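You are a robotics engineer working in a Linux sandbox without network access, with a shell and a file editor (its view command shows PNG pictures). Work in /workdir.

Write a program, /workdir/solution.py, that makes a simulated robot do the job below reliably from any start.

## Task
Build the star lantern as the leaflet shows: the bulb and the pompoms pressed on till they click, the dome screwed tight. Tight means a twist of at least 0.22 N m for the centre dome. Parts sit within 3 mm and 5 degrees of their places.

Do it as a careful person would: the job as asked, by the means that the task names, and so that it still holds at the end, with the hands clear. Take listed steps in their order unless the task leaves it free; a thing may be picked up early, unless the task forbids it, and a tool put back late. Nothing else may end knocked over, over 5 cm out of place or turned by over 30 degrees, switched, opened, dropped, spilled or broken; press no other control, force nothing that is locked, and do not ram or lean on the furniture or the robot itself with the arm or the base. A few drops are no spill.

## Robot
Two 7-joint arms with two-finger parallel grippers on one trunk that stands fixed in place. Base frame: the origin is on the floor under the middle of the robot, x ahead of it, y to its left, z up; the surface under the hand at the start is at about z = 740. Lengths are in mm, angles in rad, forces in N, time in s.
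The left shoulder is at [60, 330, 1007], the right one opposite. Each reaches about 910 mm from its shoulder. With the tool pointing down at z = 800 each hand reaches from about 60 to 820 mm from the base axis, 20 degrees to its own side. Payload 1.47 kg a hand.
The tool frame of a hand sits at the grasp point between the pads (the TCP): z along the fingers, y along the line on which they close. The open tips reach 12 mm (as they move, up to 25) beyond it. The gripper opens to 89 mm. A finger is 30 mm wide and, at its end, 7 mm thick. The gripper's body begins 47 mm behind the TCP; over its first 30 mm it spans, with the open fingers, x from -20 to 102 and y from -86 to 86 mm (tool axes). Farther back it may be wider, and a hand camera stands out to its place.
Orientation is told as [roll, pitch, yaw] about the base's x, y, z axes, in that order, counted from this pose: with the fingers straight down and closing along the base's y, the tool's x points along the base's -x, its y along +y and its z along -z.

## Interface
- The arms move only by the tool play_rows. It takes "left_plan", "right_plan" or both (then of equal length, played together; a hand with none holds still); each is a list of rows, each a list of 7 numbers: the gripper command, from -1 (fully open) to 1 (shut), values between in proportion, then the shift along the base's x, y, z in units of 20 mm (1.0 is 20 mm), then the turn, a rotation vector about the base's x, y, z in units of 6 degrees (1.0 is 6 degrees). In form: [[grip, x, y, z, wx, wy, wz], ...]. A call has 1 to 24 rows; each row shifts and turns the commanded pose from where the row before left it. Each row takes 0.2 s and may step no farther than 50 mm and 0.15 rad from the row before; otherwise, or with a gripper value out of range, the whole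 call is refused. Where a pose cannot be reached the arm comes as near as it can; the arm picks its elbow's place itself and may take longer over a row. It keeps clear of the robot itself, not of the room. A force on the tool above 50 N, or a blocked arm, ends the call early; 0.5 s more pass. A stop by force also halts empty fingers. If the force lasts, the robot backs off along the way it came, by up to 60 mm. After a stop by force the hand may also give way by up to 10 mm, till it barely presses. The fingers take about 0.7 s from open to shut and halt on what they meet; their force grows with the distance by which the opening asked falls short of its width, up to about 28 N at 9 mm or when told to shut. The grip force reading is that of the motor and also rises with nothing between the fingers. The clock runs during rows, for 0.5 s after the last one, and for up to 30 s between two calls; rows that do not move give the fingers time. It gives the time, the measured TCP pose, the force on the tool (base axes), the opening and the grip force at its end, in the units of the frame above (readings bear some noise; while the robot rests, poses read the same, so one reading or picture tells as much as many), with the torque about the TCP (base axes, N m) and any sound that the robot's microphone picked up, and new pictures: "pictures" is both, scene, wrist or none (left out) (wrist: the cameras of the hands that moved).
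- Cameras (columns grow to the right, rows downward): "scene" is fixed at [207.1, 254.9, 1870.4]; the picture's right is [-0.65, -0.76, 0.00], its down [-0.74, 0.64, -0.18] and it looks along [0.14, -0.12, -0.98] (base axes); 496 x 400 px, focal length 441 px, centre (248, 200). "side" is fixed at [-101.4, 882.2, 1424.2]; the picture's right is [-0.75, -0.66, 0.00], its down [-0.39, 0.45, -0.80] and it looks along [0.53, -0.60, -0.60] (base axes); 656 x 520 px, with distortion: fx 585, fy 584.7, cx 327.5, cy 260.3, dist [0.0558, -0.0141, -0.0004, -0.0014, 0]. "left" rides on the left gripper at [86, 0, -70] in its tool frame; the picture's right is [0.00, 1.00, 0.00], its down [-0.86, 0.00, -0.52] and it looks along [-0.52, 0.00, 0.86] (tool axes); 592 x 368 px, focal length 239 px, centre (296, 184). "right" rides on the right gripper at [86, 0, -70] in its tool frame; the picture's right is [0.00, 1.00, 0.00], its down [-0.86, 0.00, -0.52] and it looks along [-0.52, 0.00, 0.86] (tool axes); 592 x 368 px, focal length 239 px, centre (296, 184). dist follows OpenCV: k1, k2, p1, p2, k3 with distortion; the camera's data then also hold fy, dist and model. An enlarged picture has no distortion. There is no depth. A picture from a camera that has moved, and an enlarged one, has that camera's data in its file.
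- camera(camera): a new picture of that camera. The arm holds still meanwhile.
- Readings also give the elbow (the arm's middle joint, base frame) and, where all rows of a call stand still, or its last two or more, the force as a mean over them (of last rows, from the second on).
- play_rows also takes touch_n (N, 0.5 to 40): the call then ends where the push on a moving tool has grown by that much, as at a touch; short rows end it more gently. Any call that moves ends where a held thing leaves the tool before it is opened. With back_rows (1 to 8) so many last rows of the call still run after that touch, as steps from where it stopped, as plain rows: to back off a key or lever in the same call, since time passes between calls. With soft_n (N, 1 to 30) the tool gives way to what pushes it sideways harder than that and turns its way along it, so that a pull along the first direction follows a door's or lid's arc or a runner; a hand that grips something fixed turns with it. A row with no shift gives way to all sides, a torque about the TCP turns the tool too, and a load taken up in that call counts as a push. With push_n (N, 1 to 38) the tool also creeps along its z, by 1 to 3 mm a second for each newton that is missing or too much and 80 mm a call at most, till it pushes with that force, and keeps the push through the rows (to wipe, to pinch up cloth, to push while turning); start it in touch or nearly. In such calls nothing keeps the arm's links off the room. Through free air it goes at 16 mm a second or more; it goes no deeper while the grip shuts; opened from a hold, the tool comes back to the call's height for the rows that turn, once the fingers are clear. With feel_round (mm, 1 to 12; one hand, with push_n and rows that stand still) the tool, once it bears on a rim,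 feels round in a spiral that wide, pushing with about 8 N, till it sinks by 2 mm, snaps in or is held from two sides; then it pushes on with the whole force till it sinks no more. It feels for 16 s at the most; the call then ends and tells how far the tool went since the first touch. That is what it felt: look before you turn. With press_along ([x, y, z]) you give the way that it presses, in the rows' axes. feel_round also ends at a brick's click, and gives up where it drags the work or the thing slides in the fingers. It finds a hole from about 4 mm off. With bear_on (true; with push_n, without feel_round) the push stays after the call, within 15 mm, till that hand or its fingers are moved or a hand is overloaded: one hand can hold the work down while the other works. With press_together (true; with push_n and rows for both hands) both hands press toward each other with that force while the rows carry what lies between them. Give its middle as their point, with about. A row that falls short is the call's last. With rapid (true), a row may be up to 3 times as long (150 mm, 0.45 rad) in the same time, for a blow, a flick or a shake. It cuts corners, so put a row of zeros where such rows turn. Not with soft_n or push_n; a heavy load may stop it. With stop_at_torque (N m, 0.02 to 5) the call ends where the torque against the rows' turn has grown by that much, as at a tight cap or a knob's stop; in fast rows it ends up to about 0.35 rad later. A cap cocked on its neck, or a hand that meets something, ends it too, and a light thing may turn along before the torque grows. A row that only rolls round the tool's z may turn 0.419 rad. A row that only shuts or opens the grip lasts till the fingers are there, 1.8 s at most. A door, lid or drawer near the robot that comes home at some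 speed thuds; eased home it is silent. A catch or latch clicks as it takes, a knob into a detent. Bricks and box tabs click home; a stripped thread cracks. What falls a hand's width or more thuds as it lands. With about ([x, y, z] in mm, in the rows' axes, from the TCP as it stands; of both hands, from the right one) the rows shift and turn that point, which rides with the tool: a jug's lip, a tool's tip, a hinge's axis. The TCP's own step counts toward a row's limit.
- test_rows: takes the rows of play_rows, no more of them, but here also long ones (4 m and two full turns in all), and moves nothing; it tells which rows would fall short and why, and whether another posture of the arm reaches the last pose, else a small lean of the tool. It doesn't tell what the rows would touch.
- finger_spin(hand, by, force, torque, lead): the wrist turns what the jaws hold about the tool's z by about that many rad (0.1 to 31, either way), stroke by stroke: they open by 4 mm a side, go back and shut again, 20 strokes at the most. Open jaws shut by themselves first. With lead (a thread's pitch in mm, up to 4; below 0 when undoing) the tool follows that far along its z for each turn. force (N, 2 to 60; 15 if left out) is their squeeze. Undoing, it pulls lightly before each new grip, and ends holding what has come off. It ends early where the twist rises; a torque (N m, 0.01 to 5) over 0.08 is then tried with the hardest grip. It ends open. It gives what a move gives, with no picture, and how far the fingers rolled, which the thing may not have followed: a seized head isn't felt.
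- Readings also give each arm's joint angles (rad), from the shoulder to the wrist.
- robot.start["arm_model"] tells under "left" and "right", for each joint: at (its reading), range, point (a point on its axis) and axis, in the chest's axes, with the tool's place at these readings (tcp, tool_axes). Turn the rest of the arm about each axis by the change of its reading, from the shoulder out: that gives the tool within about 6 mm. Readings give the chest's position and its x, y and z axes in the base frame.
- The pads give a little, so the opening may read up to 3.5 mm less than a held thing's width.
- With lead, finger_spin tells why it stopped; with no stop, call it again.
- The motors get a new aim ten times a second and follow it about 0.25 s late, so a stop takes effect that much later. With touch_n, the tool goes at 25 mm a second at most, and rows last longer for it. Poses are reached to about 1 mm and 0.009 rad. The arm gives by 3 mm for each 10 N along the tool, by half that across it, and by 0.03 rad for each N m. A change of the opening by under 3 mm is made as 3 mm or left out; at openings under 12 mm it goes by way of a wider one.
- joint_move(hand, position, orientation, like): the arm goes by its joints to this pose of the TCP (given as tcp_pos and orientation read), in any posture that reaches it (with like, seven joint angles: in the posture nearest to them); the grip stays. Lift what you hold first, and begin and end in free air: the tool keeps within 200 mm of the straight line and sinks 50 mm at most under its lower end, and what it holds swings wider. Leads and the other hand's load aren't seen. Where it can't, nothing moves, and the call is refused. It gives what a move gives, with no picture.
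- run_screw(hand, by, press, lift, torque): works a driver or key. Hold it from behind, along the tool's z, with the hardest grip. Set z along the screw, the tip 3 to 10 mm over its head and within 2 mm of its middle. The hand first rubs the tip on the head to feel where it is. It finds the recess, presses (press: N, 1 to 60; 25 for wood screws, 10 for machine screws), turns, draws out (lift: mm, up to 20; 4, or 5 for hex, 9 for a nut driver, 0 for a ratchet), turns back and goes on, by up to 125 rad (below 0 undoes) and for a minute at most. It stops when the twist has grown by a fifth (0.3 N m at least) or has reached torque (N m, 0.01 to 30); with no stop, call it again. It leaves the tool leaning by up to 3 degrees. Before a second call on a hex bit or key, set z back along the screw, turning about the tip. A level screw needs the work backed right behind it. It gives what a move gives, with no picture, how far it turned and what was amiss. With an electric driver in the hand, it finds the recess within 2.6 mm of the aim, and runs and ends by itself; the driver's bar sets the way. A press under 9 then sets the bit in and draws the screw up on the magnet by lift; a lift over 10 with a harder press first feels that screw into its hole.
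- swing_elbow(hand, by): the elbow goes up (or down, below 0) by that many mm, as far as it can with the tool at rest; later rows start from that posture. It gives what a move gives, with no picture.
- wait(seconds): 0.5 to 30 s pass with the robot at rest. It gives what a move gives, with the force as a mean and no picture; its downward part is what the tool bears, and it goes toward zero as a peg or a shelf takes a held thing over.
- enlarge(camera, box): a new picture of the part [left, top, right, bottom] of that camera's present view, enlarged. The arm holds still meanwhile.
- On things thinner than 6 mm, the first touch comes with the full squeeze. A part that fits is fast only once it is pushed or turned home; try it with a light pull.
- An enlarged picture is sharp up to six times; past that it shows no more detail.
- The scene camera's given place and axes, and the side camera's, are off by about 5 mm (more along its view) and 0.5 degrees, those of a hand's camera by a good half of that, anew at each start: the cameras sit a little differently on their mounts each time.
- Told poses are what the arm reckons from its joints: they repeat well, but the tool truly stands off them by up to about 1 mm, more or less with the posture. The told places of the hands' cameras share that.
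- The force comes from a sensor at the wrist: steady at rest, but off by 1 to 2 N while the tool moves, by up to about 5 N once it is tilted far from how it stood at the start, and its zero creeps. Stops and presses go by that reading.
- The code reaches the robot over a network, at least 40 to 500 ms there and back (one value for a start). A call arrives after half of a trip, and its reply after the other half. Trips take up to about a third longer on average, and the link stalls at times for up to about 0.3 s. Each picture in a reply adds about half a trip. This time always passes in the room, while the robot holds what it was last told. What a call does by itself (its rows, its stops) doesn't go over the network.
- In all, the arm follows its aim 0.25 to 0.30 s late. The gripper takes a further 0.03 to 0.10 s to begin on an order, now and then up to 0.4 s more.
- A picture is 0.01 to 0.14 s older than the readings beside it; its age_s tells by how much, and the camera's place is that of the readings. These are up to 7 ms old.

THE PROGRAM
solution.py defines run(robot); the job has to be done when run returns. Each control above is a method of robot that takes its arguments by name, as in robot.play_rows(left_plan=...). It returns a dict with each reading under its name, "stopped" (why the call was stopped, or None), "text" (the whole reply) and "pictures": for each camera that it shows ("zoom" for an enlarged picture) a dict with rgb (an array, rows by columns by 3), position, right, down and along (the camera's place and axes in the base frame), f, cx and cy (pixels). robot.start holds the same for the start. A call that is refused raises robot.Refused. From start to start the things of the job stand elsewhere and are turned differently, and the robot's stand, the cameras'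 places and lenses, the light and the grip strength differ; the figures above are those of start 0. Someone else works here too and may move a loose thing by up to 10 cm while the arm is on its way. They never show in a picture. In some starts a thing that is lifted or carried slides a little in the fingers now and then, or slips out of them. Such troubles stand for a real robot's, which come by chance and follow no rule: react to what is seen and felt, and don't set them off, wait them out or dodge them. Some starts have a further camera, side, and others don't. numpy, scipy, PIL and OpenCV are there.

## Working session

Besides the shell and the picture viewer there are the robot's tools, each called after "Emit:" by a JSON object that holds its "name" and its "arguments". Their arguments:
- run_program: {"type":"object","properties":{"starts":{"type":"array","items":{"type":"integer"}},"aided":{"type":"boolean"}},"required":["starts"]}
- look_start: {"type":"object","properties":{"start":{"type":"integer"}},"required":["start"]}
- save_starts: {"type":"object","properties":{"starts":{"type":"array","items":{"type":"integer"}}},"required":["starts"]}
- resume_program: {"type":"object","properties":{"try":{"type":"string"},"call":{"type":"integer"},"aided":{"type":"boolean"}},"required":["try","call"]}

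Start 0 reads:
time_s: 0.0
left_tcp_pos: [416.0, 201.8, 1020.3]
left_orientation: [0.0, 0.0, 0.0]
left_force: [0.1, 0.0, 0.1]
left_torque: [0.0, 0.01, 0.0]
left_width: 88.8
left_grasp_force: 0.0
left_joint angles: [0.665, -0.349, -0.278, 2.224, -0.099, 1.257, -2.707]
left_elbow: [27.1, 374.0, 1300.0]
right_tcp_pos: [441.5, -139.0, 1064.7]
right_orientation: [0.0, 0.0, 0.0]
right_force: [0.0, -0.2, 0.3]
right_torque: [0.04, 0.01, 0.0]
right_width: 88.8
right_grasp_force: 0.2
right_joint angles: [1.456, -0.295, -0.86, 1.948, -0.225, 1.395, -2.484]
right_elbow: [93.9, -386.1, 1296.9]
chest position: [0.0, -0.0, 1006.9]
chest axes: [[1.0, 0.0004, 0.0], [-0.0004, 1.0, 0.0], [0.0, 0.0, 1.0]]
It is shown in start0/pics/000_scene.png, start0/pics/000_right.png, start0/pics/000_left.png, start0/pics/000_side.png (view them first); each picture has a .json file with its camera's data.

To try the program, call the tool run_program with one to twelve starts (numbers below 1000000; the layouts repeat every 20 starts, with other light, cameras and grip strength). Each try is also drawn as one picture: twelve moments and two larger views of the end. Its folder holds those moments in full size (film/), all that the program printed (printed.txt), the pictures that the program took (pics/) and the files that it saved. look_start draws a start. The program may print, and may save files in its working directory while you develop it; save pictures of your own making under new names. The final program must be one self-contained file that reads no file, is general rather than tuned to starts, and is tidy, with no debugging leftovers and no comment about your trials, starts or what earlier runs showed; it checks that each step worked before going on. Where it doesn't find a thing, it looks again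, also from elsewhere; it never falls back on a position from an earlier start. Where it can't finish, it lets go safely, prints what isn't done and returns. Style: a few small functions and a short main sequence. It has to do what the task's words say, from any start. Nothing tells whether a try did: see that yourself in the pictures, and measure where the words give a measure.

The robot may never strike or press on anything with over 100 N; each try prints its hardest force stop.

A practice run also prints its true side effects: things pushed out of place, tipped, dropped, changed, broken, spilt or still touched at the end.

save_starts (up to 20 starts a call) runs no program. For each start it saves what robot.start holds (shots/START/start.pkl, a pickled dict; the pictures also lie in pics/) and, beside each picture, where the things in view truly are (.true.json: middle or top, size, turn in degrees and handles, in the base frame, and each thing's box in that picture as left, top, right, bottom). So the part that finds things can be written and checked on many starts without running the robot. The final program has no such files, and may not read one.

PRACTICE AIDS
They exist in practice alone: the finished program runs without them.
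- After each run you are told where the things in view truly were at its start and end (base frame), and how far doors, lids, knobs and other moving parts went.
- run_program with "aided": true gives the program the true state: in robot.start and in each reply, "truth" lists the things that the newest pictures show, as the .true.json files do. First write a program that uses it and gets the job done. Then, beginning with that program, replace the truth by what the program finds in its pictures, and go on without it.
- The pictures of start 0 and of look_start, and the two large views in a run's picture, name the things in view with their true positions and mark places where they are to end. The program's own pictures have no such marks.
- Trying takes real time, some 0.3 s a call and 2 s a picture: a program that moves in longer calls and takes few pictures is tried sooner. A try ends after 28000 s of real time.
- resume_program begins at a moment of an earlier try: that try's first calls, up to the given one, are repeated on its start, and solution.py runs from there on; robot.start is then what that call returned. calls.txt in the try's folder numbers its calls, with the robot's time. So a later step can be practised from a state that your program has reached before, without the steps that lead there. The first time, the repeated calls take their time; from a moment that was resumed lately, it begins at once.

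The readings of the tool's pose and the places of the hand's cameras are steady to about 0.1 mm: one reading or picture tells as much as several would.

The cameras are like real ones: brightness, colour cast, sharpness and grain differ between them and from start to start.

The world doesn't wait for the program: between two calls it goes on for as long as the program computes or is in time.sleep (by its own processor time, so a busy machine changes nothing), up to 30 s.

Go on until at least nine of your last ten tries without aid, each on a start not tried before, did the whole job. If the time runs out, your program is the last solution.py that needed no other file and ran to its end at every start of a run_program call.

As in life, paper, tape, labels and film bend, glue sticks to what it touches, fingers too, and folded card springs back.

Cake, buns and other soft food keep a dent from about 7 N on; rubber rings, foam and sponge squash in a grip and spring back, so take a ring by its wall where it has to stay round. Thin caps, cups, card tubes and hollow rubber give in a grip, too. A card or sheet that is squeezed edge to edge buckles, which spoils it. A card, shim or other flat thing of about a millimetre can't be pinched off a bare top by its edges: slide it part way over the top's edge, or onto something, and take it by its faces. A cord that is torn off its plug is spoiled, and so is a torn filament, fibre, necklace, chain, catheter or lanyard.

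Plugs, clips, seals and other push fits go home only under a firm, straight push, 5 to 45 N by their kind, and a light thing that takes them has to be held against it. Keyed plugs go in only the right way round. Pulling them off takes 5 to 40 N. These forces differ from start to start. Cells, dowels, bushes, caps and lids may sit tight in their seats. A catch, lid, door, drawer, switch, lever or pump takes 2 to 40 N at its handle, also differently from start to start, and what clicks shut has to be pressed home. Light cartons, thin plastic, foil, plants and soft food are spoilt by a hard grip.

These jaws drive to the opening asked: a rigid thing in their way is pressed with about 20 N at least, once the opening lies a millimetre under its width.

```bash
cd /workdir; ls -laR . | head -60; cat start0/pics/*.json; nproc; free -g; python3 -c "import cv2,scipy,numpy;print(cv2.__version__,scipy.__version__,numpy.__version__)"
```

```text
.:
total 16
drwxr-xr-x  4 agent agent 4096 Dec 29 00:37 .
drwxr-xr-x 22 root  root  4096 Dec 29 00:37 ..
drwxr-xr-x  2 agent agent 4096 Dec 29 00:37 pics
drwxr-xr-x  3 agent agent 4096 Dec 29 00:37 start0

./pics:
total 8
drwxr-xr-x 2 agent agent 4096 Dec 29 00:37 .
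drwxr-xr-x 4 agent agent 4096 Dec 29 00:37 ..

./start0:
total 12
drwxr-xr-x 3 agent agent 4096 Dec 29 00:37 .
drwxr-xr-x 4 agent agent 4096 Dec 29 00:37 ..
drwxr-xr-x 2 agent agent 4096 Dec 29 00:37 pics

./start0/pics:
total 1584
drwxr-xr-x 2 agent agent   4096 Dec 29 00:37 .
drwxr-xr-x 3 agent agent   4096 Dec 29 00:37 ..
-rw-r--r-- 1 agent agent    192 Jan  1  1970 000_left.json
-rw-r--r-- 1 agent agent 378402 Jan  1  1970 000_left.png
-rw-r--r-- 1 agent agent    193 Jan  1  1970 000_right.json
-rw-r--r-- 1 agent agent 299787 Jan  1  1970 000_right.png
-rw-r--r-- 1 agent agent    197 Jan  1  1970 000_scene.json
-rw-r--r-- 1 agent agent 347757 Jan  1  1970 000_scene.png
-rw-r--r-- 1 agent agent    276 Jan  1  1970 000_side.json
-rw-r--r-- 1 agent agent 561427 Jan  1  1970 000_side.png
{"position": [329.9, 201.8, 1090.1], "right": [0.0003, 1.0, -0.0003], "down": [0.8559, -0.0, 0.5171], "along": [0.5171, -0.0004, -0.8559], "f": 239.2, "cx": 296.0, "cy": 184.0, "age_s": 0.036}{"position": [354.9, -138.8, 1134.9], "right": [-0.0001, 1.0, -0.0009], "down": [0.8554, 0.0005, 0.518], "along": [0.518, -0.0007, -0.8554], "f": 239.2, "cx": 296.0, "cy": 184.0, "age_s": 0.04}{"position": [207.1, 254.9, 1870.4], "right": [-0.6543, -0.7562, 0.0], "down": [-0.7434, 0.6433, -0.1831], "along": [0.1385, -0.1198, -0.9831], "f": 440.6, "cx": 248.0, "cy": 200.0, "age_s": 0.086}{"position": [-101.4, 882.2, 1424.2], "right": [-0.749, -0.6626, 0.0], "down": [-0.3946, 0.446, -0.8033], "along": [0.5323, -0.6017, -0.5955], "f": 585.0, "cx": 327.5, "cy": 260.3, "fy": 584.7, "dist": [0.0558, -0.0141, -0.0004, -0.0014, 0], "model": "radial", "age_s": 0.047}2
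               total        used        free      shared  buff/cache   available
Mem:               3           0           3           0           0           3
Swap:              0           0           0
4.12.0 1.16.1 2.3.5
```

View /workdir/start0/pics/000_scene.png

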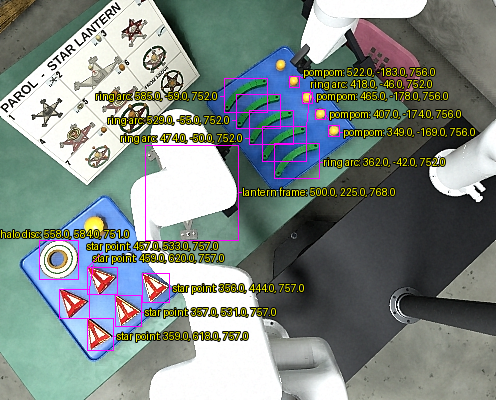

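View /workdir/start0/pics/000_right.png

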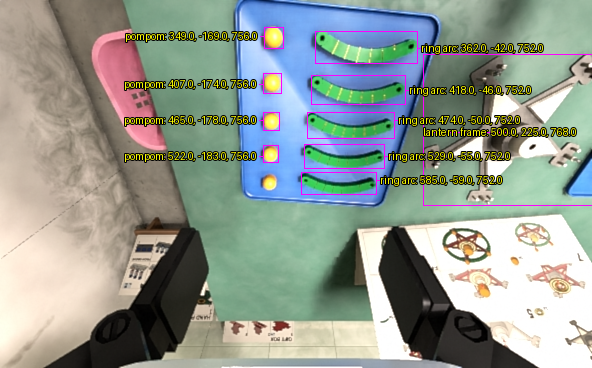

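View /workdir/start0/pics/000_left.png

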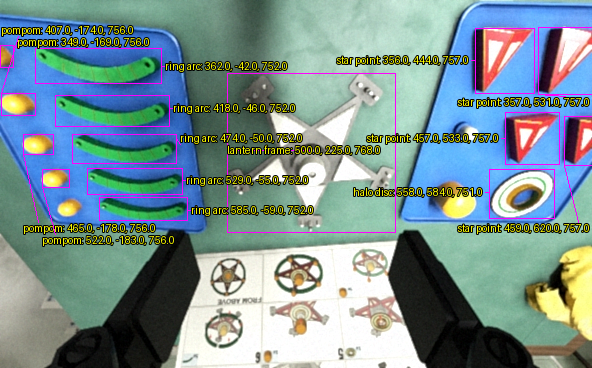

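View /workdir/start0/pics/000_side.png

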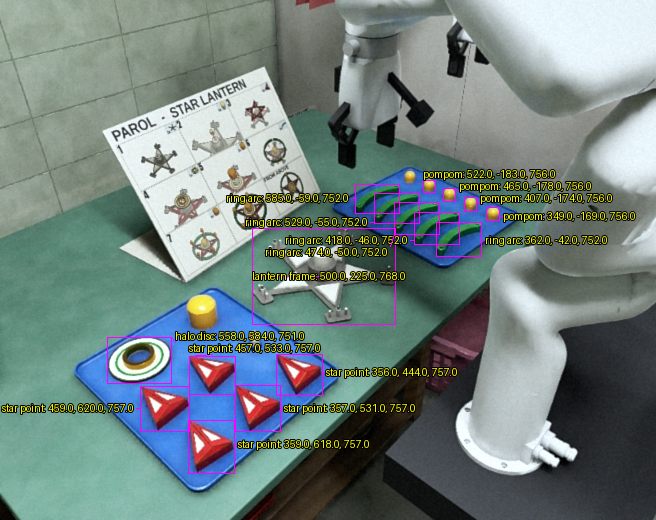

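Emit:
{"name": "save_starts", "arguments": {"starts": [0,1,2,3,4,5,6,7,8,9,10,11,12,13,14,15,16,17,18,19]}}

```text
shots/0: start.pkl, pics/000_scene.true.json, pics/000_right.true.json, pics/000_left.true.json, pics/000_side.true.json
shots/1: start.pkl, pics/000_scene.true.json, pics/000_right.true.json, pics/000_left.true.json, pics/000_side.true.json
shots/2: start.pkl, pics/000_scene.true.json, pics/000_right.true.json, pics/000_left.true.json, pics/000_side.true.json
shots/3: start.pkl, pics/000_scene.true.json, pics/000_right.true.json, pics/000_left.true.json, pics/000_side.true.json
shots/4: start.pkl, pics/000_scene.true.json, pics/000_right.true.json, pics/000_left.true.json, pics/000_side.true.json
shots/5: start.pkl, pics/000_scene.true.json, pics/000_right.true.json, pics/000_left.true.json, pics/000_side.true.json
shots/6: start.pkl, pics/000_scene.true.json, pics/000_right.true.json, pics/000_left.true.json, pics/000_side.true.json
shots/7: start.pkl, pics/000_scene.true.json, pics/000_right.true.json, pics/000_left.true.json, pics/000_side.true.json
shots/8: start.pkl, pics/000_scene.true.json, pics/000_right.true.json, pics/000_left.true.json, pics/000_side.true.json
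shots/9: start.pkl, pics/000_scene.true.json, pics/000_right.true.json, pics/000_left.true.json, pics/000_side.true.json
shots/10: start.pkl, pics/000_scene.true.json, pics/000_right.true.json, pics/000_left.true.json, pics/000_side.true.json
shots/11: start.pkl, pics/000_scene.true.json, pics/000_right.true.json, pics/000_left.true.json, pics/000_side.true.json
shots/12: start.pkl, pics/000_scene.true.json, pics/000_right.true.json, pics/000_left.true.json, pics/000_side.true.json
shots/13: start.pkl, pics/000_scene.true.json, pics/000_right.true.json, pics/000_left.true.json, pics/000_side.true.json
shots/14: start.pkl, pics/000_scene.true.json, pics/000_right.true.json, pics/000_left.true.json, pics/000_side.true.json
shots/15: start.pkl, pics/000_scene.true.json, pics/000_right.true.json, pics/000_left.true.json, pics/000_side.true.json
shots/16: start.pkl, pics/000_scene.true.json, pics/000_right.true.json, pics/000_left.true.json, pics/000_side.true.json
shots/17: start.pkl, pics/000_scene.true.json, pics/000_right.true.json, pics/000_left.true.json, pics/000_side.true.json
shots/18: start.pkl, pics/000_scene.true.json, pics/000_right.true.json, pics/000_left.true.json, pics/000_side.true.json
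shots/19: start.pkl, pics/000_scene.true.json, pics/000_right.true.json, pics/000_left.true.json, pics/000_side.true.json
```

```bash
cd /workdir; ls -R shots | head -40; cat shots/0/pics/*true.json | head -150
```

```text
shots:
0
1
10
11
12
13
14
15
16
17
18
19
2
3
4
5
6
7
8
9

shots/0:
pics
start.pkl

shots/0/pics:
000_left.json
000_left.png
000_left.true.json
000_right.json
000_right.png
000_right.true.json
000_scene.json
000_scene.png
000_scene.true.json
000_side.json
000_side.png
000_side.true.json

{"time_s": 0.0, "things": [{"name": "lantern frame", "centre": [500.0, 225.0, 768.0], "size": [272.0, 259.0, 56.0], "yaw": -89.0, "tilt": 0, "foot_top_z": [740.0, 796.0], "box": [227, 73, 395, 232]}, {"name": "star point", "centre": [359.0, 618.0, 757.0], "size": [69.0, 56.0, 26.0], "yaw": -9.0, "tilt": 0, "foot_top_z": [744.0, 770.0]}, {"name": "ring arc", "centre": [362.0, -42.0, 752.0], "size": [33.0, 140.0, 16.0], "yaw": -5.0, "tilt": 1, "foot_top_z": [744.0, 760.0], "box": [35, 48, 161, 83]}, {"name": "star point", "centre": [357.0, 531.0, 757.0], "size": [69.0, 56.0, 26.0], "yaw": -5.0, "tilt": 0, "foot_top_z": [744.0, 770.0], "box": [538, 27, 592, 94]}, {"name": "ring arc", "centre": [418.0, -46.0, 752.0], "size": [33.0, 140.0, 16.0], "yaw": -5.0, "tilt": 1, "foot_top_z": [744.0, 760.0], "box": [55, 95, 169, 126]}, {"name": "star point", "centre": [356.0, 444.0, 757.0], "size": [69.0, 56.0, 26.0], "yaw": -1.0, "tilt": 0, "foot_top_z": [744.0, 770.0], "box": [475, 28, 534, 93]}, {"name": "ring arc", "centre": [474.0, -50.0, 752.0], "size": [33.0, 140.0, 16.0], "yaw": -5.0, "tilt": 1, "foot_top_z": [744.0, 760.0], "box": [72, 134, 176, 163]}, {"name": "star point", "centre": [459.0, 620.0, 757.0], "size": [69.0, 56.0, 26.0], "yaw": 3.0, "tilt": 0, "foot_top_z": [744.0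, 770.0], "box": [564, 116, 592, 165]}, {"name": "ring arc", "centre": [529.0, -55.0, 752.0], "size": [33.0, 140.0, 16.0], "yaw": -5.0, "tilt": 1, "foot_top_z": [744.0, 760.0], "box": [87, 168, 182, 194]}, {"name": "star point", "centre": [457.0, 533.0, 757.0], "size": [69.0, 56.0, 26.0], "yaw": 7.0, "tilt": 0, "foot_top_z": [744.0, 770.0], "box": [505, 112, 559, 164]}, {"name": "ring arc", "centre": [585.0, -59.0, 752.0], "size": [33.0, 140.0, 16.0], "yaw": -5.0, "tilt": 1, "foot_top_z": [744.0, 760.0], "box": [99, 197, 187, 220]}, {"name": "halo disc", "centre": [558.0, 584.0, 751.0], "size": [96.0, 96.0, 14.0], "yaw": -91.0, "tilt": 0, "foot_top_z": [744.0, 758.0], "box": [489, 169, 554, 218]}, {"name": "pompom", "centre": [349.0, -169.0, 756.0], "size": [25.0, 25.0, 24.0], "yaw": -95.0, "tilt": 0, "foot_top_z": [744.0, 768.0], "box": [0, 45, 13, 67]}, {"name": "pompom", "centre": [407.0, -174.0, 756.0], "size": [25.0, 25.0, 24.0], "yaw": -95.0, "tilt": 0, "foot_top_z": [744.0, 768.0], "box": [1, 93, 35, 115]}, {"name": "pompom", "centre": [465.0, -178.0, 756.0], "size": [25.0, 25.0, 24.0], "yaw": -95.0, "tilt": 0, "foot_top_z": [744.0, 768.0], "box": [23, 134, 53, 154]}, {"name": "pompom", "centre": [522.0, -183.0, 756.0], "size": [25.0, 25.0, 24.0], "yaw": -95.0, "tilt": 0, "foot_top_z": [744.0, 768.0], "box": [42, 169, 69, 187]}]}{"time_s": 0.0, "things": [{"name": "lantern frame", "centre": [500.0, 225.0, 768.0], "size": [272.0, 259.0, 56.0], "yaw": -89.0, "tilt": 0, "foot_top_z": [740.0, 796.0], "box": [423, 54, 592, 205]}, {"name": "star point", "centre": [359.0, 618.0, 757.0], "size": [69.0, 56.0, 26.0], "yaw": -9.0, "tilt": 0, "foot_top_z": [744.0, 770.0]}, {"name": "ring arc", "centre": [362.0, -42.0, 752.0], "size": [33.0, 140.0, 16.0], "yaw": -5.0, "tilt":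 1, "foot_top_z": [744.0, 760.0], "box": [315, 31, 417, 63]}, {"name": "star point", "centre": [357.0, 531.0, 757.0], "size": [69.0, 56.0, 26.0], "yaw": -5.0, "tilt": 0, "foot_top_z": [744.0, 770.0]}, {"name": "ring arc", "centre": [418.0, -46.0, 752.0], "size": [33.0, 140.0, 16.0], "yaw": -5.0, "tilt": 1, "foot_top_z": [744.0, 760.0], "box": [311, 75, 405, 104]}, {"name": "star point", "centre": [356.0, 444.0, 757.0], "size": [69.0, 56.0, 26.0], "yaw": -1.0, "tilt": 0, "foot_top_z": [744.0, 770.0]}, {"name": "ring arc", "centre": [474.0, -50.0, 752.0], "size": [33.0, 140.0, 16.0], "yaw": -5.0, "tilt": 1, "foot_top_z": [744.0, 760.0], "box": [307, 112, 394, 138]}, {"name": "star point", "centre": [459.0, 620.0, 757.0], "size": [69.0, 56.0, 26.0], "yaw": 3.0, "tilt": 0, "foot_top_z": [744.0, 770.0]}, {"name": "ring arc", "centre": [529.0, -55.0, 752.0], "size": [33.0, 140.0, 16.0], "yaw": -5.0, "tilt": 1, "foot_top_z": [744.0, 760.0], "box": [304, 144, 384, 168]}, {"name": "star point", "centre": [457.0, 533.0, 757.0], "size": [69.0, 56.0, 26.0], "yaw": 7.0, "tilt": 0, "foot_top_z": [744.0, 770.0]}, {"name": "ring arc", "centre": [585.0, -59.0, 752.0], "size": [33.0, 140.0, 16.0], "yaw": -5.0, "tilt": 1, "foot_top_z": [744.0, 760.0], "box": [301, 172, 376, 194]}, {"name": "halo disc", "centre": [558.0, 584.0, 751.0], "size": [96.0, 96.0, 14.0], "yaw": -91.0, "tilt": 0, "foot_top_z": [744.0, 758.0]}, {"name": "pompom", "centre": [349.0, -169.0, 756.0], "size": [25.0, 25.0, 24.0], "yaw": -95.0, "tilt": 0, "foot_top_z": [744.0, 768.0], "box": [264, 27, 283, 48]}, {"name": "pompom", "centre": [407.0, -174.0, 756.0], "size": [25.0, 25.0, 24.0], "yaw": -95.0, "tilt": 0, "foot_top_z": [744.0, 768.0], "box": [263, 73, 281, 93]}, {"name": "pompom", "centre": [465.0, -178.0, 756.0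], "size": [25.0, 25.0, 24.0], "yaw": -95.0, "tilt": 0, "foot_top_z": [744.0, 768.0], "box": [263, 112, 279, 130]}, {"name": "pompom", "centre": [522.0, -183.0, 756.0], "size": [25.0, 25.0, 24.0], "yaw": -95.0, "tilt": 0, "foot_top_z": [744.0, 768.0], "box": [263, 145, 278, 162]}]}{"time_s": 0.0, "things": [{"name": "lantern frame", "centre": [500.0, 225.0, 768.0], "size": [272.0, 259.0, 56.0], "yaw": -89.0, "tilt": 0, "foot_top_z": [740.0, 796.0], "box": [145, 145, 238, 240]}, {"name": "star point", "centre": [359.0, 618.0, 757.0], "size": [69.0, 56.0, 26.0], "yaw": -9.0, "tilt": 0, "foot_top_z": [744.0, 770.0], "box": [87, 318, 113, 350]}, {"name": "ring arc", "centre": [362.0, -42.0, 752.0], "size": [33.0, 140.0, 16.0], "yaw": -5.0, "tilt": 1, "foot_top_z": [744.0, 760.0], "box": [274, 143, 319, 178]}, {"name": "star point", "centre": [357.0, 531.0, 757.0], "size": [69.0, 56.0, 26.0], "yaw": -5.0, "tilt": 0, "foot_top_z": [744.0, 770.0], "box": [115, 295, 141, 326]}, {"name": "ring arc", "centre": [418.0, -46.0, 752.0], "size": [33.0, 140.0, 16.0], "yaw": -5.0, "tilt": 1, "foot_top_z": [744.0, 760.0], "box": [262, 126, 306, 161]}, {"name": "star point", "centre": [356.0, 444.0, 757.0], "size": [69.0, 56.0, 26.0], "yaw": -1.0, "tilt": 0, "foot_top_z": [744.0, 770.0], "box": [142, 273, 169, 302]}, {"name": "ring arc", "centre": [474.0, -50.0, 752.0], "size": [33.0, 140.0, 16.0], "yaw": -5.0, "tilt": 1, "foot_top_z": [744.0, 760.0], "box": [249, 110, 293, 144]}, {"name": "star point", "centre": [459.0, 620.0, 757.0], "size": [69.0, 56.0, 26.0], "yaw": 3.0, "tilt": 0, "foot_top_z": [744.0, 770.0], "box": [59, 289, 89, 318]}, {"name": "ring arc", "centre": [529.0, -55.0, 752.0], "size": [33.0, 140.0, 16.0], "yaw": -5.0, "tilt": 1, "foot_top_z": [744.0, 760.0], "box": [236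, 94, 280, 128]}, {"name": "star point", "centre": [457.0, 533.0, 757.0], "size": [69.0, 56.0, 26.0], "yaw": 7.0, "tilt": 0, "foot_top_z": [744.0, 770.0], "box": [87, 267, 117, 294]}, {"name": "ring arc", "centre": [585.0, -59.0, 752.0], "size": [33.0, 140.0, 16.0], "yaw": -5.0, "tilt": 1, "foot_top_z": [744.0, 760.0], "box": [224, 78, 267, 112]}, {"name": "halo disc", "centre": [558.0, 584.0, 751.0], "size": [96.0, 96.0, 14.0], "yaw": -91.0, "tilt": 0, "foot_top_z": [744.0, 758.0], "box": [39, 240, 78, 279]}, {"name": "pompom", "centre": [349.0, -169.0, 756.0], "size": [25.0, 25.0, 24.0], "yaw": -95.0, "tilt": 0, "foot_top_z": [744.0, 768.0], "box": [328, 125, 339, 136]}, {"name": "pompom", "centre": [407.0, -174.0, 756.0], "size": [25.0, 25.0, 24.0], "yaw": -95.0, "tilt": 0, "foot_top_z": [744.0, 768.0], "box": [315, 109, 325, 119]}, {"name": "pompom", "centre": [465.0, -178.0, 756.0], "size": [25.0, 25.0, 24.0], "yaw": -95.0, "tilt": 0, "foot_top_z": [744.0, 768.0], "box": [302, 92, 312, 103]}, {"name": "pompom", "centre": [522.0, -183.0, 756.0], "size": [25.0, 25.0, 24.0], "yaw": -95.0, "tilt": 0, "foot_top_z": [744.0, 768.0], "box": [289, 76, 299, 87]}]}{"time_s": 0.0, "things": [{"name": "lantern frame", "centre": [500.0, 225.0, 768.0], "size": [272.0, 259.0, 56.0], "yaw": -89.0, "tilt": 0, "foot_top_z": [740.0, 796.0], "box": [252, 228, 395, 324]}, {"name": "star point", "centre": [359.0, 618.0, 757.0], "size": [69.0, 56.0, 26.0], "yaw": -9.0, "tilt": 0, "foot_top_z": [744.0, 770.0], "box": [188, 420, 234, 473]}, {"name": "ring arc", "centre": [362.0, -42.0, 752.0], "size": [33.0, 140.0, 16.0], "yaw": -5.0, "tilt": 1, "foot_top_z": [744.0, 760.0], "box": [436, 222, 481, 256]}, {"name": "star point", "centre": [357.0, 531.0, 757.0], "size": [69.0, 56.0, 26.0], "yaw":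 -5.0, "tilt": 0, "foot_top_z": [744.0, 770.0], "box": [235, 385, 280, 431]}, {"name": "ring arc", "centre": [418.0, -46.0, 752.0], "size": [33.0, 140.0, 16.0], "yaw": -5.0, "tilt": 1, "foot_top_z": [744.0, 760.0], "box": [414, 212, 459, 244]}, {"name": "star point", "centre": [356.0, 444.0, 757.0], "size": [69.0, 56.0, 26.0], "yaw": -1.0, "tilt": 0, "foot_top_z": [744.0, 770.0], "box": [276, 354, 322, 395]}, {"name": "ring arc", "centre": [474.0, -50.0, 752.0], "size": [33.0, 140.0, 16.0], "yaw": -5.0, "tilt": 1, "foot_top_z": [744.0, 760.0], "box": [394, 202, 439, 234]}, {"name": "star point", "centre": [459.0, 620.0, 757.0], "size": [69.0, 56.0, 26.0], "yaw": 3.0, "tilt": 0, "foot_top_z": [744.0, 770.0], "box": [140, 386, 189, 431]}, {"name": "ring arc", "centre": [529.0, -55.0, 752.0], "size": [33.0, 140.0, 16.0], "yaw": -5.0, "tilt": 1, "foot_top_z": [744.0, 760.0], "box": [374, 193, 419, 223]}, {"name": "star point", "centre": [457.0, 533.0, 757.0], "size": [69.0, 56.0, 26.0], "yaw": 7.0, "tilt": 0, "foot_top_z": [744.0, 770.0], "box": [189, 356, 235, 394]}, {"name": "ring arc", "centre": [585.0, -59.0, 752.0], "size": [33.0, 140.0, 16.0], "yaw": -5.0, "tilt": 1, "foot_top_z": [744.0, 760.0], "box": [355, 184, 399, 213]}, {"name": "halo disc", "centre": [558.0, 584.0, 751.0], "size": [96.0, 96.0, 14.0], "yaw": -91.0, "tilt": 0, "foot_top_z": [744.0, 758.0], "box": [107, 337, 171, 383]}, {"name": "pompom", "centre": [349.0, -169.0, 756.0], "size": [25.0, 25.0, 24.0], "yaw": -95.0, "tilt": 0, "foot_top_z": [744.0, 768.0], "box": [486, 207, 499, 220]}, {"name": "pompom", "centre": [407.0, -174.0, 756.0], "size": [25.0, 25.0, 24.0], "yaw": -95.0, "tilt": 0, "foot_top_z": [744.0, 768.0], "box": [464, 197, 476, 211]}, {"name": "pompom", "centre": [465.0, -178.0, 756.0],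 "size": [25.0, 25.0, 24.0], "yaw": -95.0, "tilt": 0, "foot_top_z": [744.0, 768.0], "box": [443, 188, 455, 201]}, {"name": "pompom", "centre": [522.0, -183.0, 756.0], "size": [25.0, 25.0, 24.0], "yaw": -95.0, "tilt": 0, "foot_top_z": [744.0, 768.0], "box": [423, 180, 435, 192]}]}
```

```bash
cd /workdir; mkdir -p tmp; cat > tmp/summ.py <<'E'
import json,pickle,glob,numpy as np
s=pickle.load(open('shots/0/start.pkl','rb'))
for k,v in s.items():
    if k=='pictures':
        for c,p in v.items(): print(c,{a:(b.shape if a=='rgb' else b) for a,b in p.items()})
    else: print(k,':',v)
for i in range(20):
    s=pickle.load(open(f'shots/{i}/start.pkl','rb'))
    t=json.load(open(f'shots/{i}/pics/000_scene.true.json'))
    print(i,s['left_tcp_pos'],s['right_tcp_pos'],s.get('chest position'),list(s['pictures']), np.round(s['pictures']['scene']['position']))
    d={}
    for th in t['things']: d.setdefault(th['name'],[]).append((*[int(x) for x in th['centre']],int(th['yaw'])))
    for k,v in d.items(): print('    ',k,[th['size'] for th in t['things'] if th['name']==k][0],v)
E
python3 tmp/summ.py
```

```text
stopped : None
text : time_s: 0.0
left_tcp_pos: [416.0, 201.8, 1020.3]
left_orientation: [0.0, 0.0, 0.0]
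left_force: [0.1, 0.0, 0.1]
left_torque: [0.0, 0.01, 0.0]
left_width: 88.8
left_grasp_force: 0.0
left_joint angles: [0.665, -0.349, -0.278, 2.224, -0.099, 1.257, -2.707]
left_elbow: [27.1, 374.0, 1300.0]
right_tcp_pos: [441.5, -139.0, 1064.7]
right_orientation: [0.0, 0.0, 0.0]
right_force: [0.0, -0.2, 0.3]
right_torque: [0.04, 0.01, 0.0]
right_width: 88.8
right_grasp_force: 0.2
right_joint angles: [1.456, -0.295, -0.86, 1.948, -0.225, 1.395, -2.484]
right_elbow: [93.9, -386.1, 1296.9]
chest position: [0.0, -0.0, 1006.9]
chest axes: [[1.0, 0.0004, 0.0], [-0.0004, 1.0, 0.0], [0.0, 0.0, 1.0]]
time_s : 0.0
left_tcp_pos : [416.0, 201.8, 1020.3]
left_orientation : [0.0, 0.0, 0.0]
left_force : [0.1, 0.0, 0.1]
left_torque : [0.0, 0.01, 0.0]
left_width : 88.8
left_grasp_force : 0.0
left_joint angles : [0.665, -0.349, -0.278, 2.224, -0.099, 1.257, -2.707]
left_elbow : [27.1, 374.0, 1300.0]
right_tcp_pos : [441.5, -139.0, 1064.7]
right_orientation : [0.0, 0.0, 0.0]
right_force : [0.0, -0.2, 0.3]
right_torque : [0.04, 0.01, 0.0]
right_width : 88.8
right_grasp_force : 0.2
right_joint angles : [1.456, -0.295, -0.86, 1.948, -0.225, 1.395, -2.484]
right_elbow : [93.9, -386.1, 1296.9]
chest position : [0.0, -0.0, 1006.9]
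chest axes : [[1.0, 0.0004, 0.0], [-0.0004, 1.0, 0.0], [0.0, 0.0, 1.0]]
scene {'position': array([ 207.1,  254.9, 1870.4]), 'right': array([-0.6543, -0.7562,  0.    ]), 'down': array([-0.7434,  0.6433, -0.1831]), 'along': array([ 0.1385, -0.1198, -0.9831]), 'f': 440.6, 'cx': 248.0, 'cy': 200.0, 'age_s': 0.086, 'rgb': (400, 496, 3)}
right {'position': array([ 354.9, -138.8, 1134.9]), 'right': array([-1.e-04,  1.e+00, -9.e-04]), 'down': array([8.554e-01, 5.000e-04, 5.180e-01]), 'along': array([ 5.180e-01, -7.000e-04, -8.554e-01]), 'f': 239.2, 'cx': 296.0, 'cy': 184.0, 'age_s': 0.04, 'rgb': (368, 592, 3)}
left {'position': array([ 329.9,  201.8, 1090.1]), 'right': array([ 3.e-04,  1.e+00, -3.e-04]), 'down': array([ 0.8559, -0.    ,  0.5171]), 'along': array([ 5.171e-01, -4.000e-04, -8.559e-01]), 'f': 239.2, 'cx': 296.0, 'cy': 184.0, 'age_s': 0.036, 'rgb': (368, 592, 3)}
side {'position': array([-101.4,  882.2, 1424.2]), 'right': array([-0.749 , -0.6626,  0.    ]), 'down': array([-0.3946,  0.446 , -0.8033]), 'along': array([ 0.5323, -0.6017, -0.5955]), 'f': 585.0, 'cx': 327.5, 'cy': 260.3, 'fy': 584.7, 'dist': array([ 0.0558, -0.0141, -0.0004, -0.0014,  0.    ]), 'model': 'radial', 'age_s': 0.047, 'rgb': (520, 656, 3)}
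arm_model : {'left': {'at': [0.66584, -0.34959, -0.27733, 2.22372, -0.09861, 1.25734, -2.70648], 'range': [[-3.05433, 3.05433], [-2.02458, 2.05949], [-3.05433, 3.05433], [-0.05236, 3.15905], [-3.05433, 3.05433], [-1.65806, 3.10669], [-3.05433, 3.05433]], 'point': [[60.0, 330.0, 0.0], [60.0, 330.0, 0.0], [-18.9, 392.0, 275.3], [27.3, 374.0, 292.6], [347.5, 233.6, 260.1], [347.5, 233.6, 260.1], [416.3, 201.5, 163.0]], 'axis': [[0.0, 0.0, -1.0], [0.6177, 0.7864, 0.0], [0.2693, -0.2115, -0.9395], [0.3918, 0.9152, -0.0937], [-0.8624, 0.4009, 0.3091], [0.4215, 0.9068, -0.0001], [0.0008, -0.0003, 1.0]], 'slides': [False, False, False, False, False, False, False], 'tcp': [416.2, 201.6, 13.2], 'tool_axes': [[-1.0, -0.0001, 0.0008], [-0.0001, 1.0, 0.0003], [-0.0008, 0.0003, -1.0]]}, 'right': {'at': [1.4563, -0.29461, -0.85975, 1.94761, -0.22567, 1.39452, -2.48325], 'range': [[-3.05433, 3.05433], [-2.02458, 2.05949], [-3.05433, 3.05433], [-0.05236, 3.15905], [-3.05433, 3.05433], [-1.65806, 3.10669], [-3.05433, 3.05433]], 'point': [[60.0, -330.0, 0.0], [60.0, -330.0, 0.0], [50.3, -414.5, 280.4], [93.5, -386.5, 290.3], [381.3, -185.7, 304.5], [381.3, -185.7, 304.5], [441.3, -139.2, 207.4]], 'axis': [[0.0, 0.0, 1.0], [-0.9935, 0.1142, 0.0], [-0.0332, -0.2885, 0.9569], [-0.5656, 0.7948, 0.22], [0.7784, 0.6026, -0.1758], [-0.6122, 0.7907, -0.0002], [-0.0002, -0.0005, -1.0]], 'slides': [False, False, False, False, False, False, False], 'tcp': [441.3, -139.3, 57.6], 'tool_axes': [[-1.0, -0.0004, 0.0002], [-0.0004, 1.0, -0.0005], [-0.0002, -0.0005, -1.0]]}}
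0 [416.0, 201.8, 1020.3] [441.5, -139.0, 1064.7] [0.0, -0.0, 1006.9] ['scene', 'right', 'left', 'side'] [ 207.  255. 1870.]
     lantern frame [272.0, 259.0, 56.0] [(500, 225, 768, -89)]
     star point [69.0, 56.0, 26.0] [(359, 618, 757, -9), (357, 531, 757, -5), (356, 444, 757, -1), (459, 620, 757, 3), (457, 533, 757, 7)]
     ring arc [33.0, 140.0, 16.0] [(362, -42, 752, -5), (418, -46, 752, -5), (474, -50, 752, -5), (529, -55, 752, -5), (585, -59, 752, -5)]
     halo disc [96.0, 96.0, 14.0] [(558, 584, 751, -91)]
     pompom [25.0, 25.0, 24.0] [(349, -169, 756, -95), (407, -174, 756, -95), (465, -178, 756, -95), (522, -183, 756, -95)]
1 [449.6, 109.2, 984.9] [566.6, -277.9, 988.9] [-0.1, 0.0, 1007.0] ['scene', 'right', 'left', 'side'] [ 147. -343. 1680.]
     lantern frame [272.0, 259.0, 56.0] [(611, 157, 768, -90)]
     star point [69.0, 56.0, 26.0] [(449, 575, 757, 0), (461, 489, 757, 4), (472, 403, 757, 8), (548, 591, 757, 12), (559, 505, 757, 16)]
     ring arc [33.0, 140.0, 16.0] [(449, -98, 752, 1), (505, -97, 752, 1), (561, -97, 752, 1), (617, -96, 752, 1), (673, -96, 752, 1)]
     halo disc [96.0, 96.0, 14.0] [(651, 571, 751, -82)]
     pompom [25.0, 25.0, 24.0] [(447, -226, 756, -89), (505, -225, 756, -89), (563, -225, 756, -89), (621, -224, 756, -89)]
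2 [404.3, 226.0, 1037.3] [423.0, -187.1, 1023.9] [-0.1, -0.0, 1006.9] ['scene', 'right', 'left', 'side'] [ 176.  222. 1851.]
     lantern frame [272.0, 259.0, 56.0] [(513, 234, 768, -89)]
     star point [69.0, 56.0, 26.0] [(427, 674, 757, -19), (411, 589, 757, -15), (395, 503, 757, -11), (526, 659, 757, -7), (510, 574, 757, -3)]
     ring arc [33.0, 140.0, 16.0] [(388, -44, 752, 1), (444, -43, 752, 1), (500, -42, 752, 1), (556, -40, 752, 1), (612, -39, 752, 1)]
     halo disc [96.0, 96.0, 14.0] [(617, 607, 751, -101)]
     pompom [25.0, 25.0, 24.0] [(388, -172, 756, -89), (446, -171, 756, -89), (504, -170, 756, -89), (562, -168, 756, -89)]
3 [407.3, 219.5, 1086.8] [419.3, -196.5, 1034.0] [-0.2, 0.1, 1007.0] ['scene', 'right', 'left', 'side'] [ 246.  328. 1843.]
     lantern frame [272.0, 259.0, 56.0] [(485, 229, 768, -93)]
     star point [69.0, 56.0, 26.0] [(367, 646, 757, -16), (355, 560, 757, -12), (342, 474, 757, -8), (466, 635, 757, -4), (454, 549, 757, 0)]
     ring arc [33.0, 140.0, 16.0] [(357, -50, 752, 3), (412, -47, 752, 3), (468, -45, 752, 3), (524, -42, 752, 3), (580, -40, 752, 3)]
     halo disc [96.0, 96.0, 14.0] [(560, 587, 751, -98)]
     pompom [25.0, 25.0, 24.0] [(359, -178, 756, -87), (417, -175, 756, -87), (475, -172, 756, -87), (533, -170, 756, -87)]
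4 [447.5, 118.0, 1007.6] [504.3, -221.4, 988.9] [-0.0, -0.3, 1006.8] ['scene', 'right', 'left', 'side'] [ -30. 1034. 1185.]
     lantern frame [272.0, 259.0, 56.0] [(486, 189, 768, -98)]
     star point [69.0, 56.0, 26.0] [(381, 607, 757, -8), (381, 521, 757, -4), (381, 434, 757, 0), (481, 611, 757, 4), (481, 524, 757, 8)]
     ring arc [33.0, 140.0, 16.0] [(363, -98, 752, -2), (419, -100, 752, -2), (475, -102, 752, -2), (531, -104, 752, -2), (587, -106, 752, -2)]
     halo disc [96.0, 96.0, 14.0] [(580, 577, 751, -90)]
     pompom [25.0, 25.0, 24.0] [(356, -226, 756, -92), (414, -228, 756, -92), (472, -230, 756, -92), (530, -232, 756, -92)]
5 [429.3, 173.3, 1017.0] [424.2, -185.8, 1079.3] [-0.1, 0.2, 1006.8] ['scene', 'right', 'left', 'side'] [ 100.  184. 2168.]
     lantern frame [272.0, 259.0, 56.0] [(523, 168, 768, -89)]
     star point [69.0, 56.0, 26.0] [(410, 575, 757, -11), (405, 488, 757, -7), (400, 401, 757, -3), (510, 572, 757, 1), (505, 486, 757, 5)]
     ring arc [33.0, 140.0, 16.0] [(404, -95, 752, -1), (460, -96, 752, -1), (516, -97, 752, -1), (572, -98, 752, -1), (628, -99, 752, -1)]
     halo disc [96.0, 96.0, 14.0] [(607, 533, 751, -93)]
     pompom [25.0, 25.0, 24.0] [(399, -223, 756, -91), (457, -224, 756, -91), (515, -225, 756, -91), (573, -226, 756, -91)]
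6 [442.7, 133.6, 1035.1] [414.9, -261.0, 1092.1] [-0.1, -0.1, 1007.0] ['scene', 'right', 'left', 'side'] [ 520.  166. 2272.]
     lantern frame [272.0, 259.0, 56.0] [(472, 195, 768, -89)]
     star point [69.0, 56.0, 26.0] [(380, 604, 757, -10), (377, 517, 757, -6), (373, 430, 757, -2), (480, 603, 757, 2), (477, 516, 757, 6)]
     ring arc [33.0, 140.0, 16.0] [(335, -100, 752, 4), (391, -97, 752, 4), (447, -93, 752, 4), (503, -89, 752, 4), (558, -85, 752, 4)]
     halo disc [96.0, 96.0, 14.0] [(578, 565, 751, -92)]
     pompom [25.0, 25.0, 24.0] [(341, -228, 756, -86), (398, -224, 756, -86), (456, -221, 756, -86), (514, -217, 756, -86)]
7 [433.0, 164.7, 1041.8] [448.3, -229.2, 997.0] [-0.0, 0.1, 1007.0] ['scene', 'right', 'left', 'side'] [ 459.  226. 2232.]
     lantern frame [272.0, 259.0, 56.0] [(420, 231, 768, -91)]
     star point [69.0, 56.0, 26.0] [(317, 617, 757, 0), (330, 531, 757, 4), (342, 445, 757, 8), (416, 634, 757, 12), (428, 548, 757, 16)]
     ring arc [33.0, 140.0, 16.0] [(314, -51, 752, -2), (370, -52, 752, -2), (426, -54, 752, -2), (482, -55, 752, -2), (538, -57, 752, -2)]
     halo disc [96.0, 96.0, 14.0] [(519, 614, 751, -82)]
     pompom [25.0, 25.0, 24.0] [(308, -179, 756, -92), (366, -180, 756, -92), (424, -182, 756, -92), (482, -183, 756, -92)]
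8 [443.9, 128.4, 1062.8] [438.9, -237.9, 1092.0] [-0.0, -0.1, 1007.0] ['scene', 'right', 'left', 'side'] [  19.  268. 2179.]
     lantern frame [272.0, 259.0, 56.0] [(566, 117, 768, -98)]
     star point [69.0, 56.0, 26.0] [(420, 517, 757, -1), (430, 430, 757, 3), (441, 344, 757, 7), (519, 532, 757, 11), (529, 446, 757, 15)]
     ring arc [33.0, 140.0, 16.0] [(404, -158, 752, 2), (460, -156, 752, 2), (516, -155, 752, 2), (572, -153, 752, 2), (628, -151, 752, 2)]
     halo disc [96.0, 96.0, 14.0] [(621, 510, 751, -83)]
     pompom [25.0, 25.0, 24.0] [(405, -286, 756, -88), (463, -284, 756, -88), (521, -283, 756, -88), (579, -281, 756, -88)]
9 [420.9, 193.1, 1050.4] [469.6, -169.4, 984.6] [0.0, 0.0, 1007.0] ['scene', 'right', 'left', 'side'] [ 708.  368. 1825.]
     lantern frame [272.0, 259.0, 56.0] [(465, 235, 768, -89)]
     star point [69.0, 56.0, 26.0] [(340, 661, 757, -9), (338, 574, 757, -5), (337, 487, 757, -1), (440, 663, 757, 3), (438, 576, 757, 7)]
     ring arc [33.0, 140.0, 16.0] [(305, -57, 752, 5), (361, -52, 752, 5), (417, -47, 752, 5), (473, -42, 752, 5), (528, -37, 752, 5)]
     halo disc [96.0, 96.0, 14.0] [(539, 627, 751, -91)]
     pompom [25.0, 25.0, 24.0] [(314, -185, 756, -85), (372, -179, 756, -85), (429, -174, 756, -85), (487, -169, 756, -85)]
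10 [381.1, 89.0, 1082.3] [464.8, -285.6, 995.4] [-0.1, -0.0, 1007.0] ['scene', 'right', 'left', 'side'] [ 159.  307. 2186.]
     lantern frame [272.0, 259.0, 56.0] [(535, 150, 768, -98)]
     star point [69.0, 56.0, 26.0] [(416, 554, 757, -7), (417, 468, 757, -3), (418, 381, 757, 1), (516, 559, 757, 5), (517, 472, 757, 9)]
     ring arc [33.0, 140.0, 16.0] [(411, -173, 752, 10), (466, -164, 752, 10), (521, -154, 752, 10), (576, -144, 752, 10), (631, -134, 752, 10)]
     halo disc [96.0, 96.0, 14.0] [(616, 526, 751, -89)]
     pompom [25.0, 25.0, 24.0] [(430, -300, 756, -80), (487, -290, 756, -80), (545, -280, 756, -80), (602, -270, 756, -80)]
11 [413.2, 207.3, 1021.1] [434.4, -160.4, 1018.6] [-0.0, -0.1, 1006.9] ['scene', 'right', 'left', 'side'] [ 188.  208. 1895.]
     lantern frame [272.0, 259.0, 56.0] [(451, 232, 768, -85)]
     star point [69.0, 56.0, 26.0] [(322, 654, 757, -15), (311, 568, 757, -11), (301, 482, 757, -7), (421, 646, 757, -3), (411, 559, 757, 1)]
     ring arc [33.0, 140.0, 16.0] [(310, -43, 752, -6), (365, -49, 752, -6), (421, -55, 752, -6), (477, -60, 752, -6), (532, -66, 752, -6)]
     halo disc [96.0, 96.0, 14.0] [(516, 600, 751, -97)]
     pompom [25.0, 25.0, 24.0] [(294, -170, 756, -96), (351, -176, 756, -96), (409, -182, 756, -96), (467, -188, 756, -96)]
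12 [588.2, 278.9, 998.2] [428.7, -174.2, 1018.9] [-0.0, -0.2, 1007.0] ['scene', 'right', 'left', 'side'] [-242. -490. 1799.]
     lantern frame [272.0, 259.0, 56.0] [(462, 275, 768, -96)]
     star point [69.0, 56.0, 26.0] [(377, 718, 757, -17), (364, 632, 757, -13), (351, 546, 757, -9), (477, 705, 757, -5), (463, 620, 757, -1)]
     ring arc [33.0, 140.0, 16.0] [(351, 7, 752, -1), (407, 5, 752, -1), (463, 4, 752, -1), (519, 3, 752, -1), (575, 2, 752, -1)]
     halo disc [96.0, 96.0, 14.0] [(570, 656, 751, -99)]
     pompom [25.0, 25.0, 24.0] [(346, -121, 756, -91), (404, -123, 756, -91), (462, -124, 756, -91), (520, -125, 756, -91)]
13 [437.8, 150.2, 1064.6] [410.1, -214.5, 1089.3] [0.1, -0.2, 1006.8] ['scene', 'right', 'left', 'side'] [  29.  261. 2174.]
     lantern frame [272.0, 259.0, 56.0] [(565, 164, 768, -88)]
     star point [69.0, 56.0, 26.0] [(443, 578, 757, -5), (448, 491, 757, -1), (453, 404, 757, 3), (543, 587, 757, 7), (548, 500, 757, 11)]
     ring arc [33.0, 140.0, 16.0] [(447, -93, 752, -2), (503, -95, 752, -2), (559, -97, 752, -2), (615, -99, 752, -2), (671, -101, 752, -2)]
     halo disc [96.0, 96.0, 14.0] [(644, 558, 751, -87)]
     pompom [25.0, 25.0, 24.0] [(440, -221, 756, -92), (498, -223, 756, -92), (556, -225, 756, -92), (614, -227, 756, -92)]
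14 [440.2, 141.5, 1011.6] [407.5, -218.7, 1092.0] [-0.0, 0.0, 1006.9] ['scene', 'right', 'left', 'side'] [ 640.  154. 1840.]
     lantern frame [272.0, 259.0, 56.0] [(447, 161, 768, -96)]
     star point [69.0, 56.0, 26.0] [(339, 591, 757, -14), (331, 505, 757, -10), (322, 418, 757, -6), (439, 585, 757, -2), (431, 498, 757, 2)]
     ring arc [33.0, 140.0, 16.0] [(290, -103, 752, 0), (346, -103, 752, 0), (402, -104, 752, 0), (458, -104, 752, 0), (514, -104, 752, 0)]
     halo disc [96.0, 96.0, 14.0] [(535, 541, 751, -96)]
     pompom [25.0, 25.0, 24.0] [(287, -231, 756, -90), (345, -231, 756, -90), (403, -232, 756, -90), (461, -232, 756, -90)]
15 [385.4, 66.9, 1059.4] [444.7, -322.3, 994.7] [0.1, -0.0, 1007.0] ['scene', 'right', 'left', 'side'] [ 280.  161. 1880.]
     lantern frame [272.0, 259.0, 56.0] [(570, 139, 768, -87)]
     star point [69.0, 56.0, 26.0] [(503, 562, 757, -17), (490, 476, 757, -13), (476, 391, 757, -9), (603, 550, 757, -5), (589, 464, 757, -1)]
     ring arc [33.0, 140.0, 16.0] [(450, -137, 752, -7), (506, -144, 752, -7), (561, -150, 752, -7), (617, -157, 752, -7), (673, -164, 752, -7)]
     halo disc [96.0, 96.0, 14.0] [(695, 500, 751, -99)]
     pompom [25.0, 25.0, 24.0] [(432, -264, 756, -97), (490, -271, 756, -97), (547, -278, 756, -97), (605, -284, 756, -97)]
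16 [442.1, 136.3, 1020.8] [418.3, -199.7, 1083.4] [-0.1, -0.0, 1007.1] ['scene', 'right', 'left', 'side'] [ 209.  172. 1851.]
     lantern frame [272.0, 259.0, 56.0] [(514, 179, 768, -84)]
     star point [69.0, 56.0, 26.0] [(435, 602, 757, -5), (440, 515, 757, -1), (445, 429, 757, 3), (535, 611, 757, 7), (540, 525, 757, 11)]
     ring arc [33.0, 140.0, 16.0] [(413, -101, 752, -1), (469, -102, 752, -1), (525, -102, 752, -1), (581, -103, 752, -1), (637, -103, 752, -1)]
     halo disc [96.0, 96.0, 14.0] [(636, 583, 751, -87)]
     pompom [25.0, 25.0, 24.0] [(409, -229, 756, -91), (467, -230, 756, -91), (525, -230, 756, -91), (583, -231, 756, -91)]
17 [438.5, 146.7, 1028.9] [401.6, -230.0, 1055.4] [0.0, 0.1, 1006.8] ['scene', 'right', 'left', 'side'] [ -18. -385. 1525.]
     lantern frame [272.0, 259.0, 56.0] [(511, 209, 768, -90)]
     star point [69.0, 56.0, 26.0] [(436, 621, 757, -16), (425, 535, 757, -12), (413, 449, 757, -8), (536, 611, 757, -4), (524, 525, 757, 0)]
     ring arc [33.0, 140.0, 16.0] [(414, -100, 752, -2), (470, -102, 752, -2), (526, -105, 752, -2), (582, -107, 752, -2), (638, -109, 752, -2)]
     halo disc [96.0, 96.0, 14.0] [(630, 564, 751, -98)]
     pompom [25.0, 25.0, 24.0] [(406, -228, 756, -92), (464, -230, 756, -92), (522, -233, 756, -92), (580, -235, 756, -92)]
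18 [389.5, 44.3, 1092.6] [420.8, -281.5, 1057.8] [-0.2, -0.0, 1007.1] ['scene', 'right', 'left', 'side'] [ 231.  103. 1873.]
     lantern frame [272.0, 259.0, 56.0] [(473, 151, 768, -86)]
     star point [69.0, 56.0, 26.0] [(356, 545, 757, -5), (361, 458, 757, -1), (366, 372, 757, 3), (455, 554, 757, 7), (460, 467, 757, 11)]
     ring arc [33.0, 140.0, 16.0] [(344, -155, 752, 4), (400, -150, 752, 4), (456, -146, 752, 4), (512, -142, 752, 4), (568, -138, 752, 4)]
     halo disc [96.0, 96.0, 14.0] [(557, 526, 751, -87)]
     pompom [25.0, 25.0, 24.0] [(351, -283, 756, -86), (409, -278, 756, -86), (467, -274, 756, -86), (525, -269, 756, -86)]
19 [450.3, 107.5, 1036.9] [428.1, -175.8, 1059.8] [-0.2, -0.1, 1007.0] ['scene', 'right', 'left', 'side'] [ 248.  176. 1870.]
     lantern frame [272.0, 259.0, 56.0] [(563, 185, 768, -96)]
     star point [69.0, 56.0, 26.0] [(453, 603, 757, -13), (445, 516, 757, -9), (438, 430, 757, -5), (553, 598, 757, -1), (545, 511, 757, 3)]
     ring arc [33.0, 140.0, 16.0] [(398, -103, 752, 3), (454, -100, 752, 3), (510, -97, 752, 3), (566, -94, 752, 3), (621, -90, 752, 3)]
     halo disc [96.0, 96.0, 14.0] [(649, 555, 751, -95)]
     pompom [25.0, 25.0, 24.0] [(402, -231, 756, -87), (460, -228, 756, -87), (518, -225, 756, -87), (576, -221, 756, -87)]
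```

```bash
cd /workdir; cat > tmp/mont.py <<'E'
import sys,cv2,numpy as np
out=sys.argv[1]; cols=int(sys.argv[2]); sc=float(sys.argv[3]); fs=sys.argv[4:]
ims=[cv2.imread(f) for f in fs]
ims=[cv2.resize(i,None,fx=sc,fy=sc,interpolation=cv2.INTER_AREA if sc<1 else cv2.INTER_CUBIC) for i in ims]
h=max(i.shape[0] for i in ims); w=max(i.shape[1] for i in ims)
rows=(len(ims)+cols-1)//cols
M=np.zeros((rows*h,cols*w,3),np.uint8)
for k,i in enumerate(ims):
    r,c=divmod(k,cols); M[r*h:r*h+i.shape[0],c*w:c*w+i.shape[1]]=i
    cv2.putText(M,'/'.join(fs[k].split('/')[-3:]).replace('/pics','')[-34:],(c*w+3,r*h+14),0,0.45,(255,0,255),1)
cv2.imwrite(out,M)
E
python3 tmp/mont.py tmp/m.png 4 0.9 $(for i in $(seq 0 11); do echo shots/$i/pics/000_scene.png; done)
```

```text
(no output)
```

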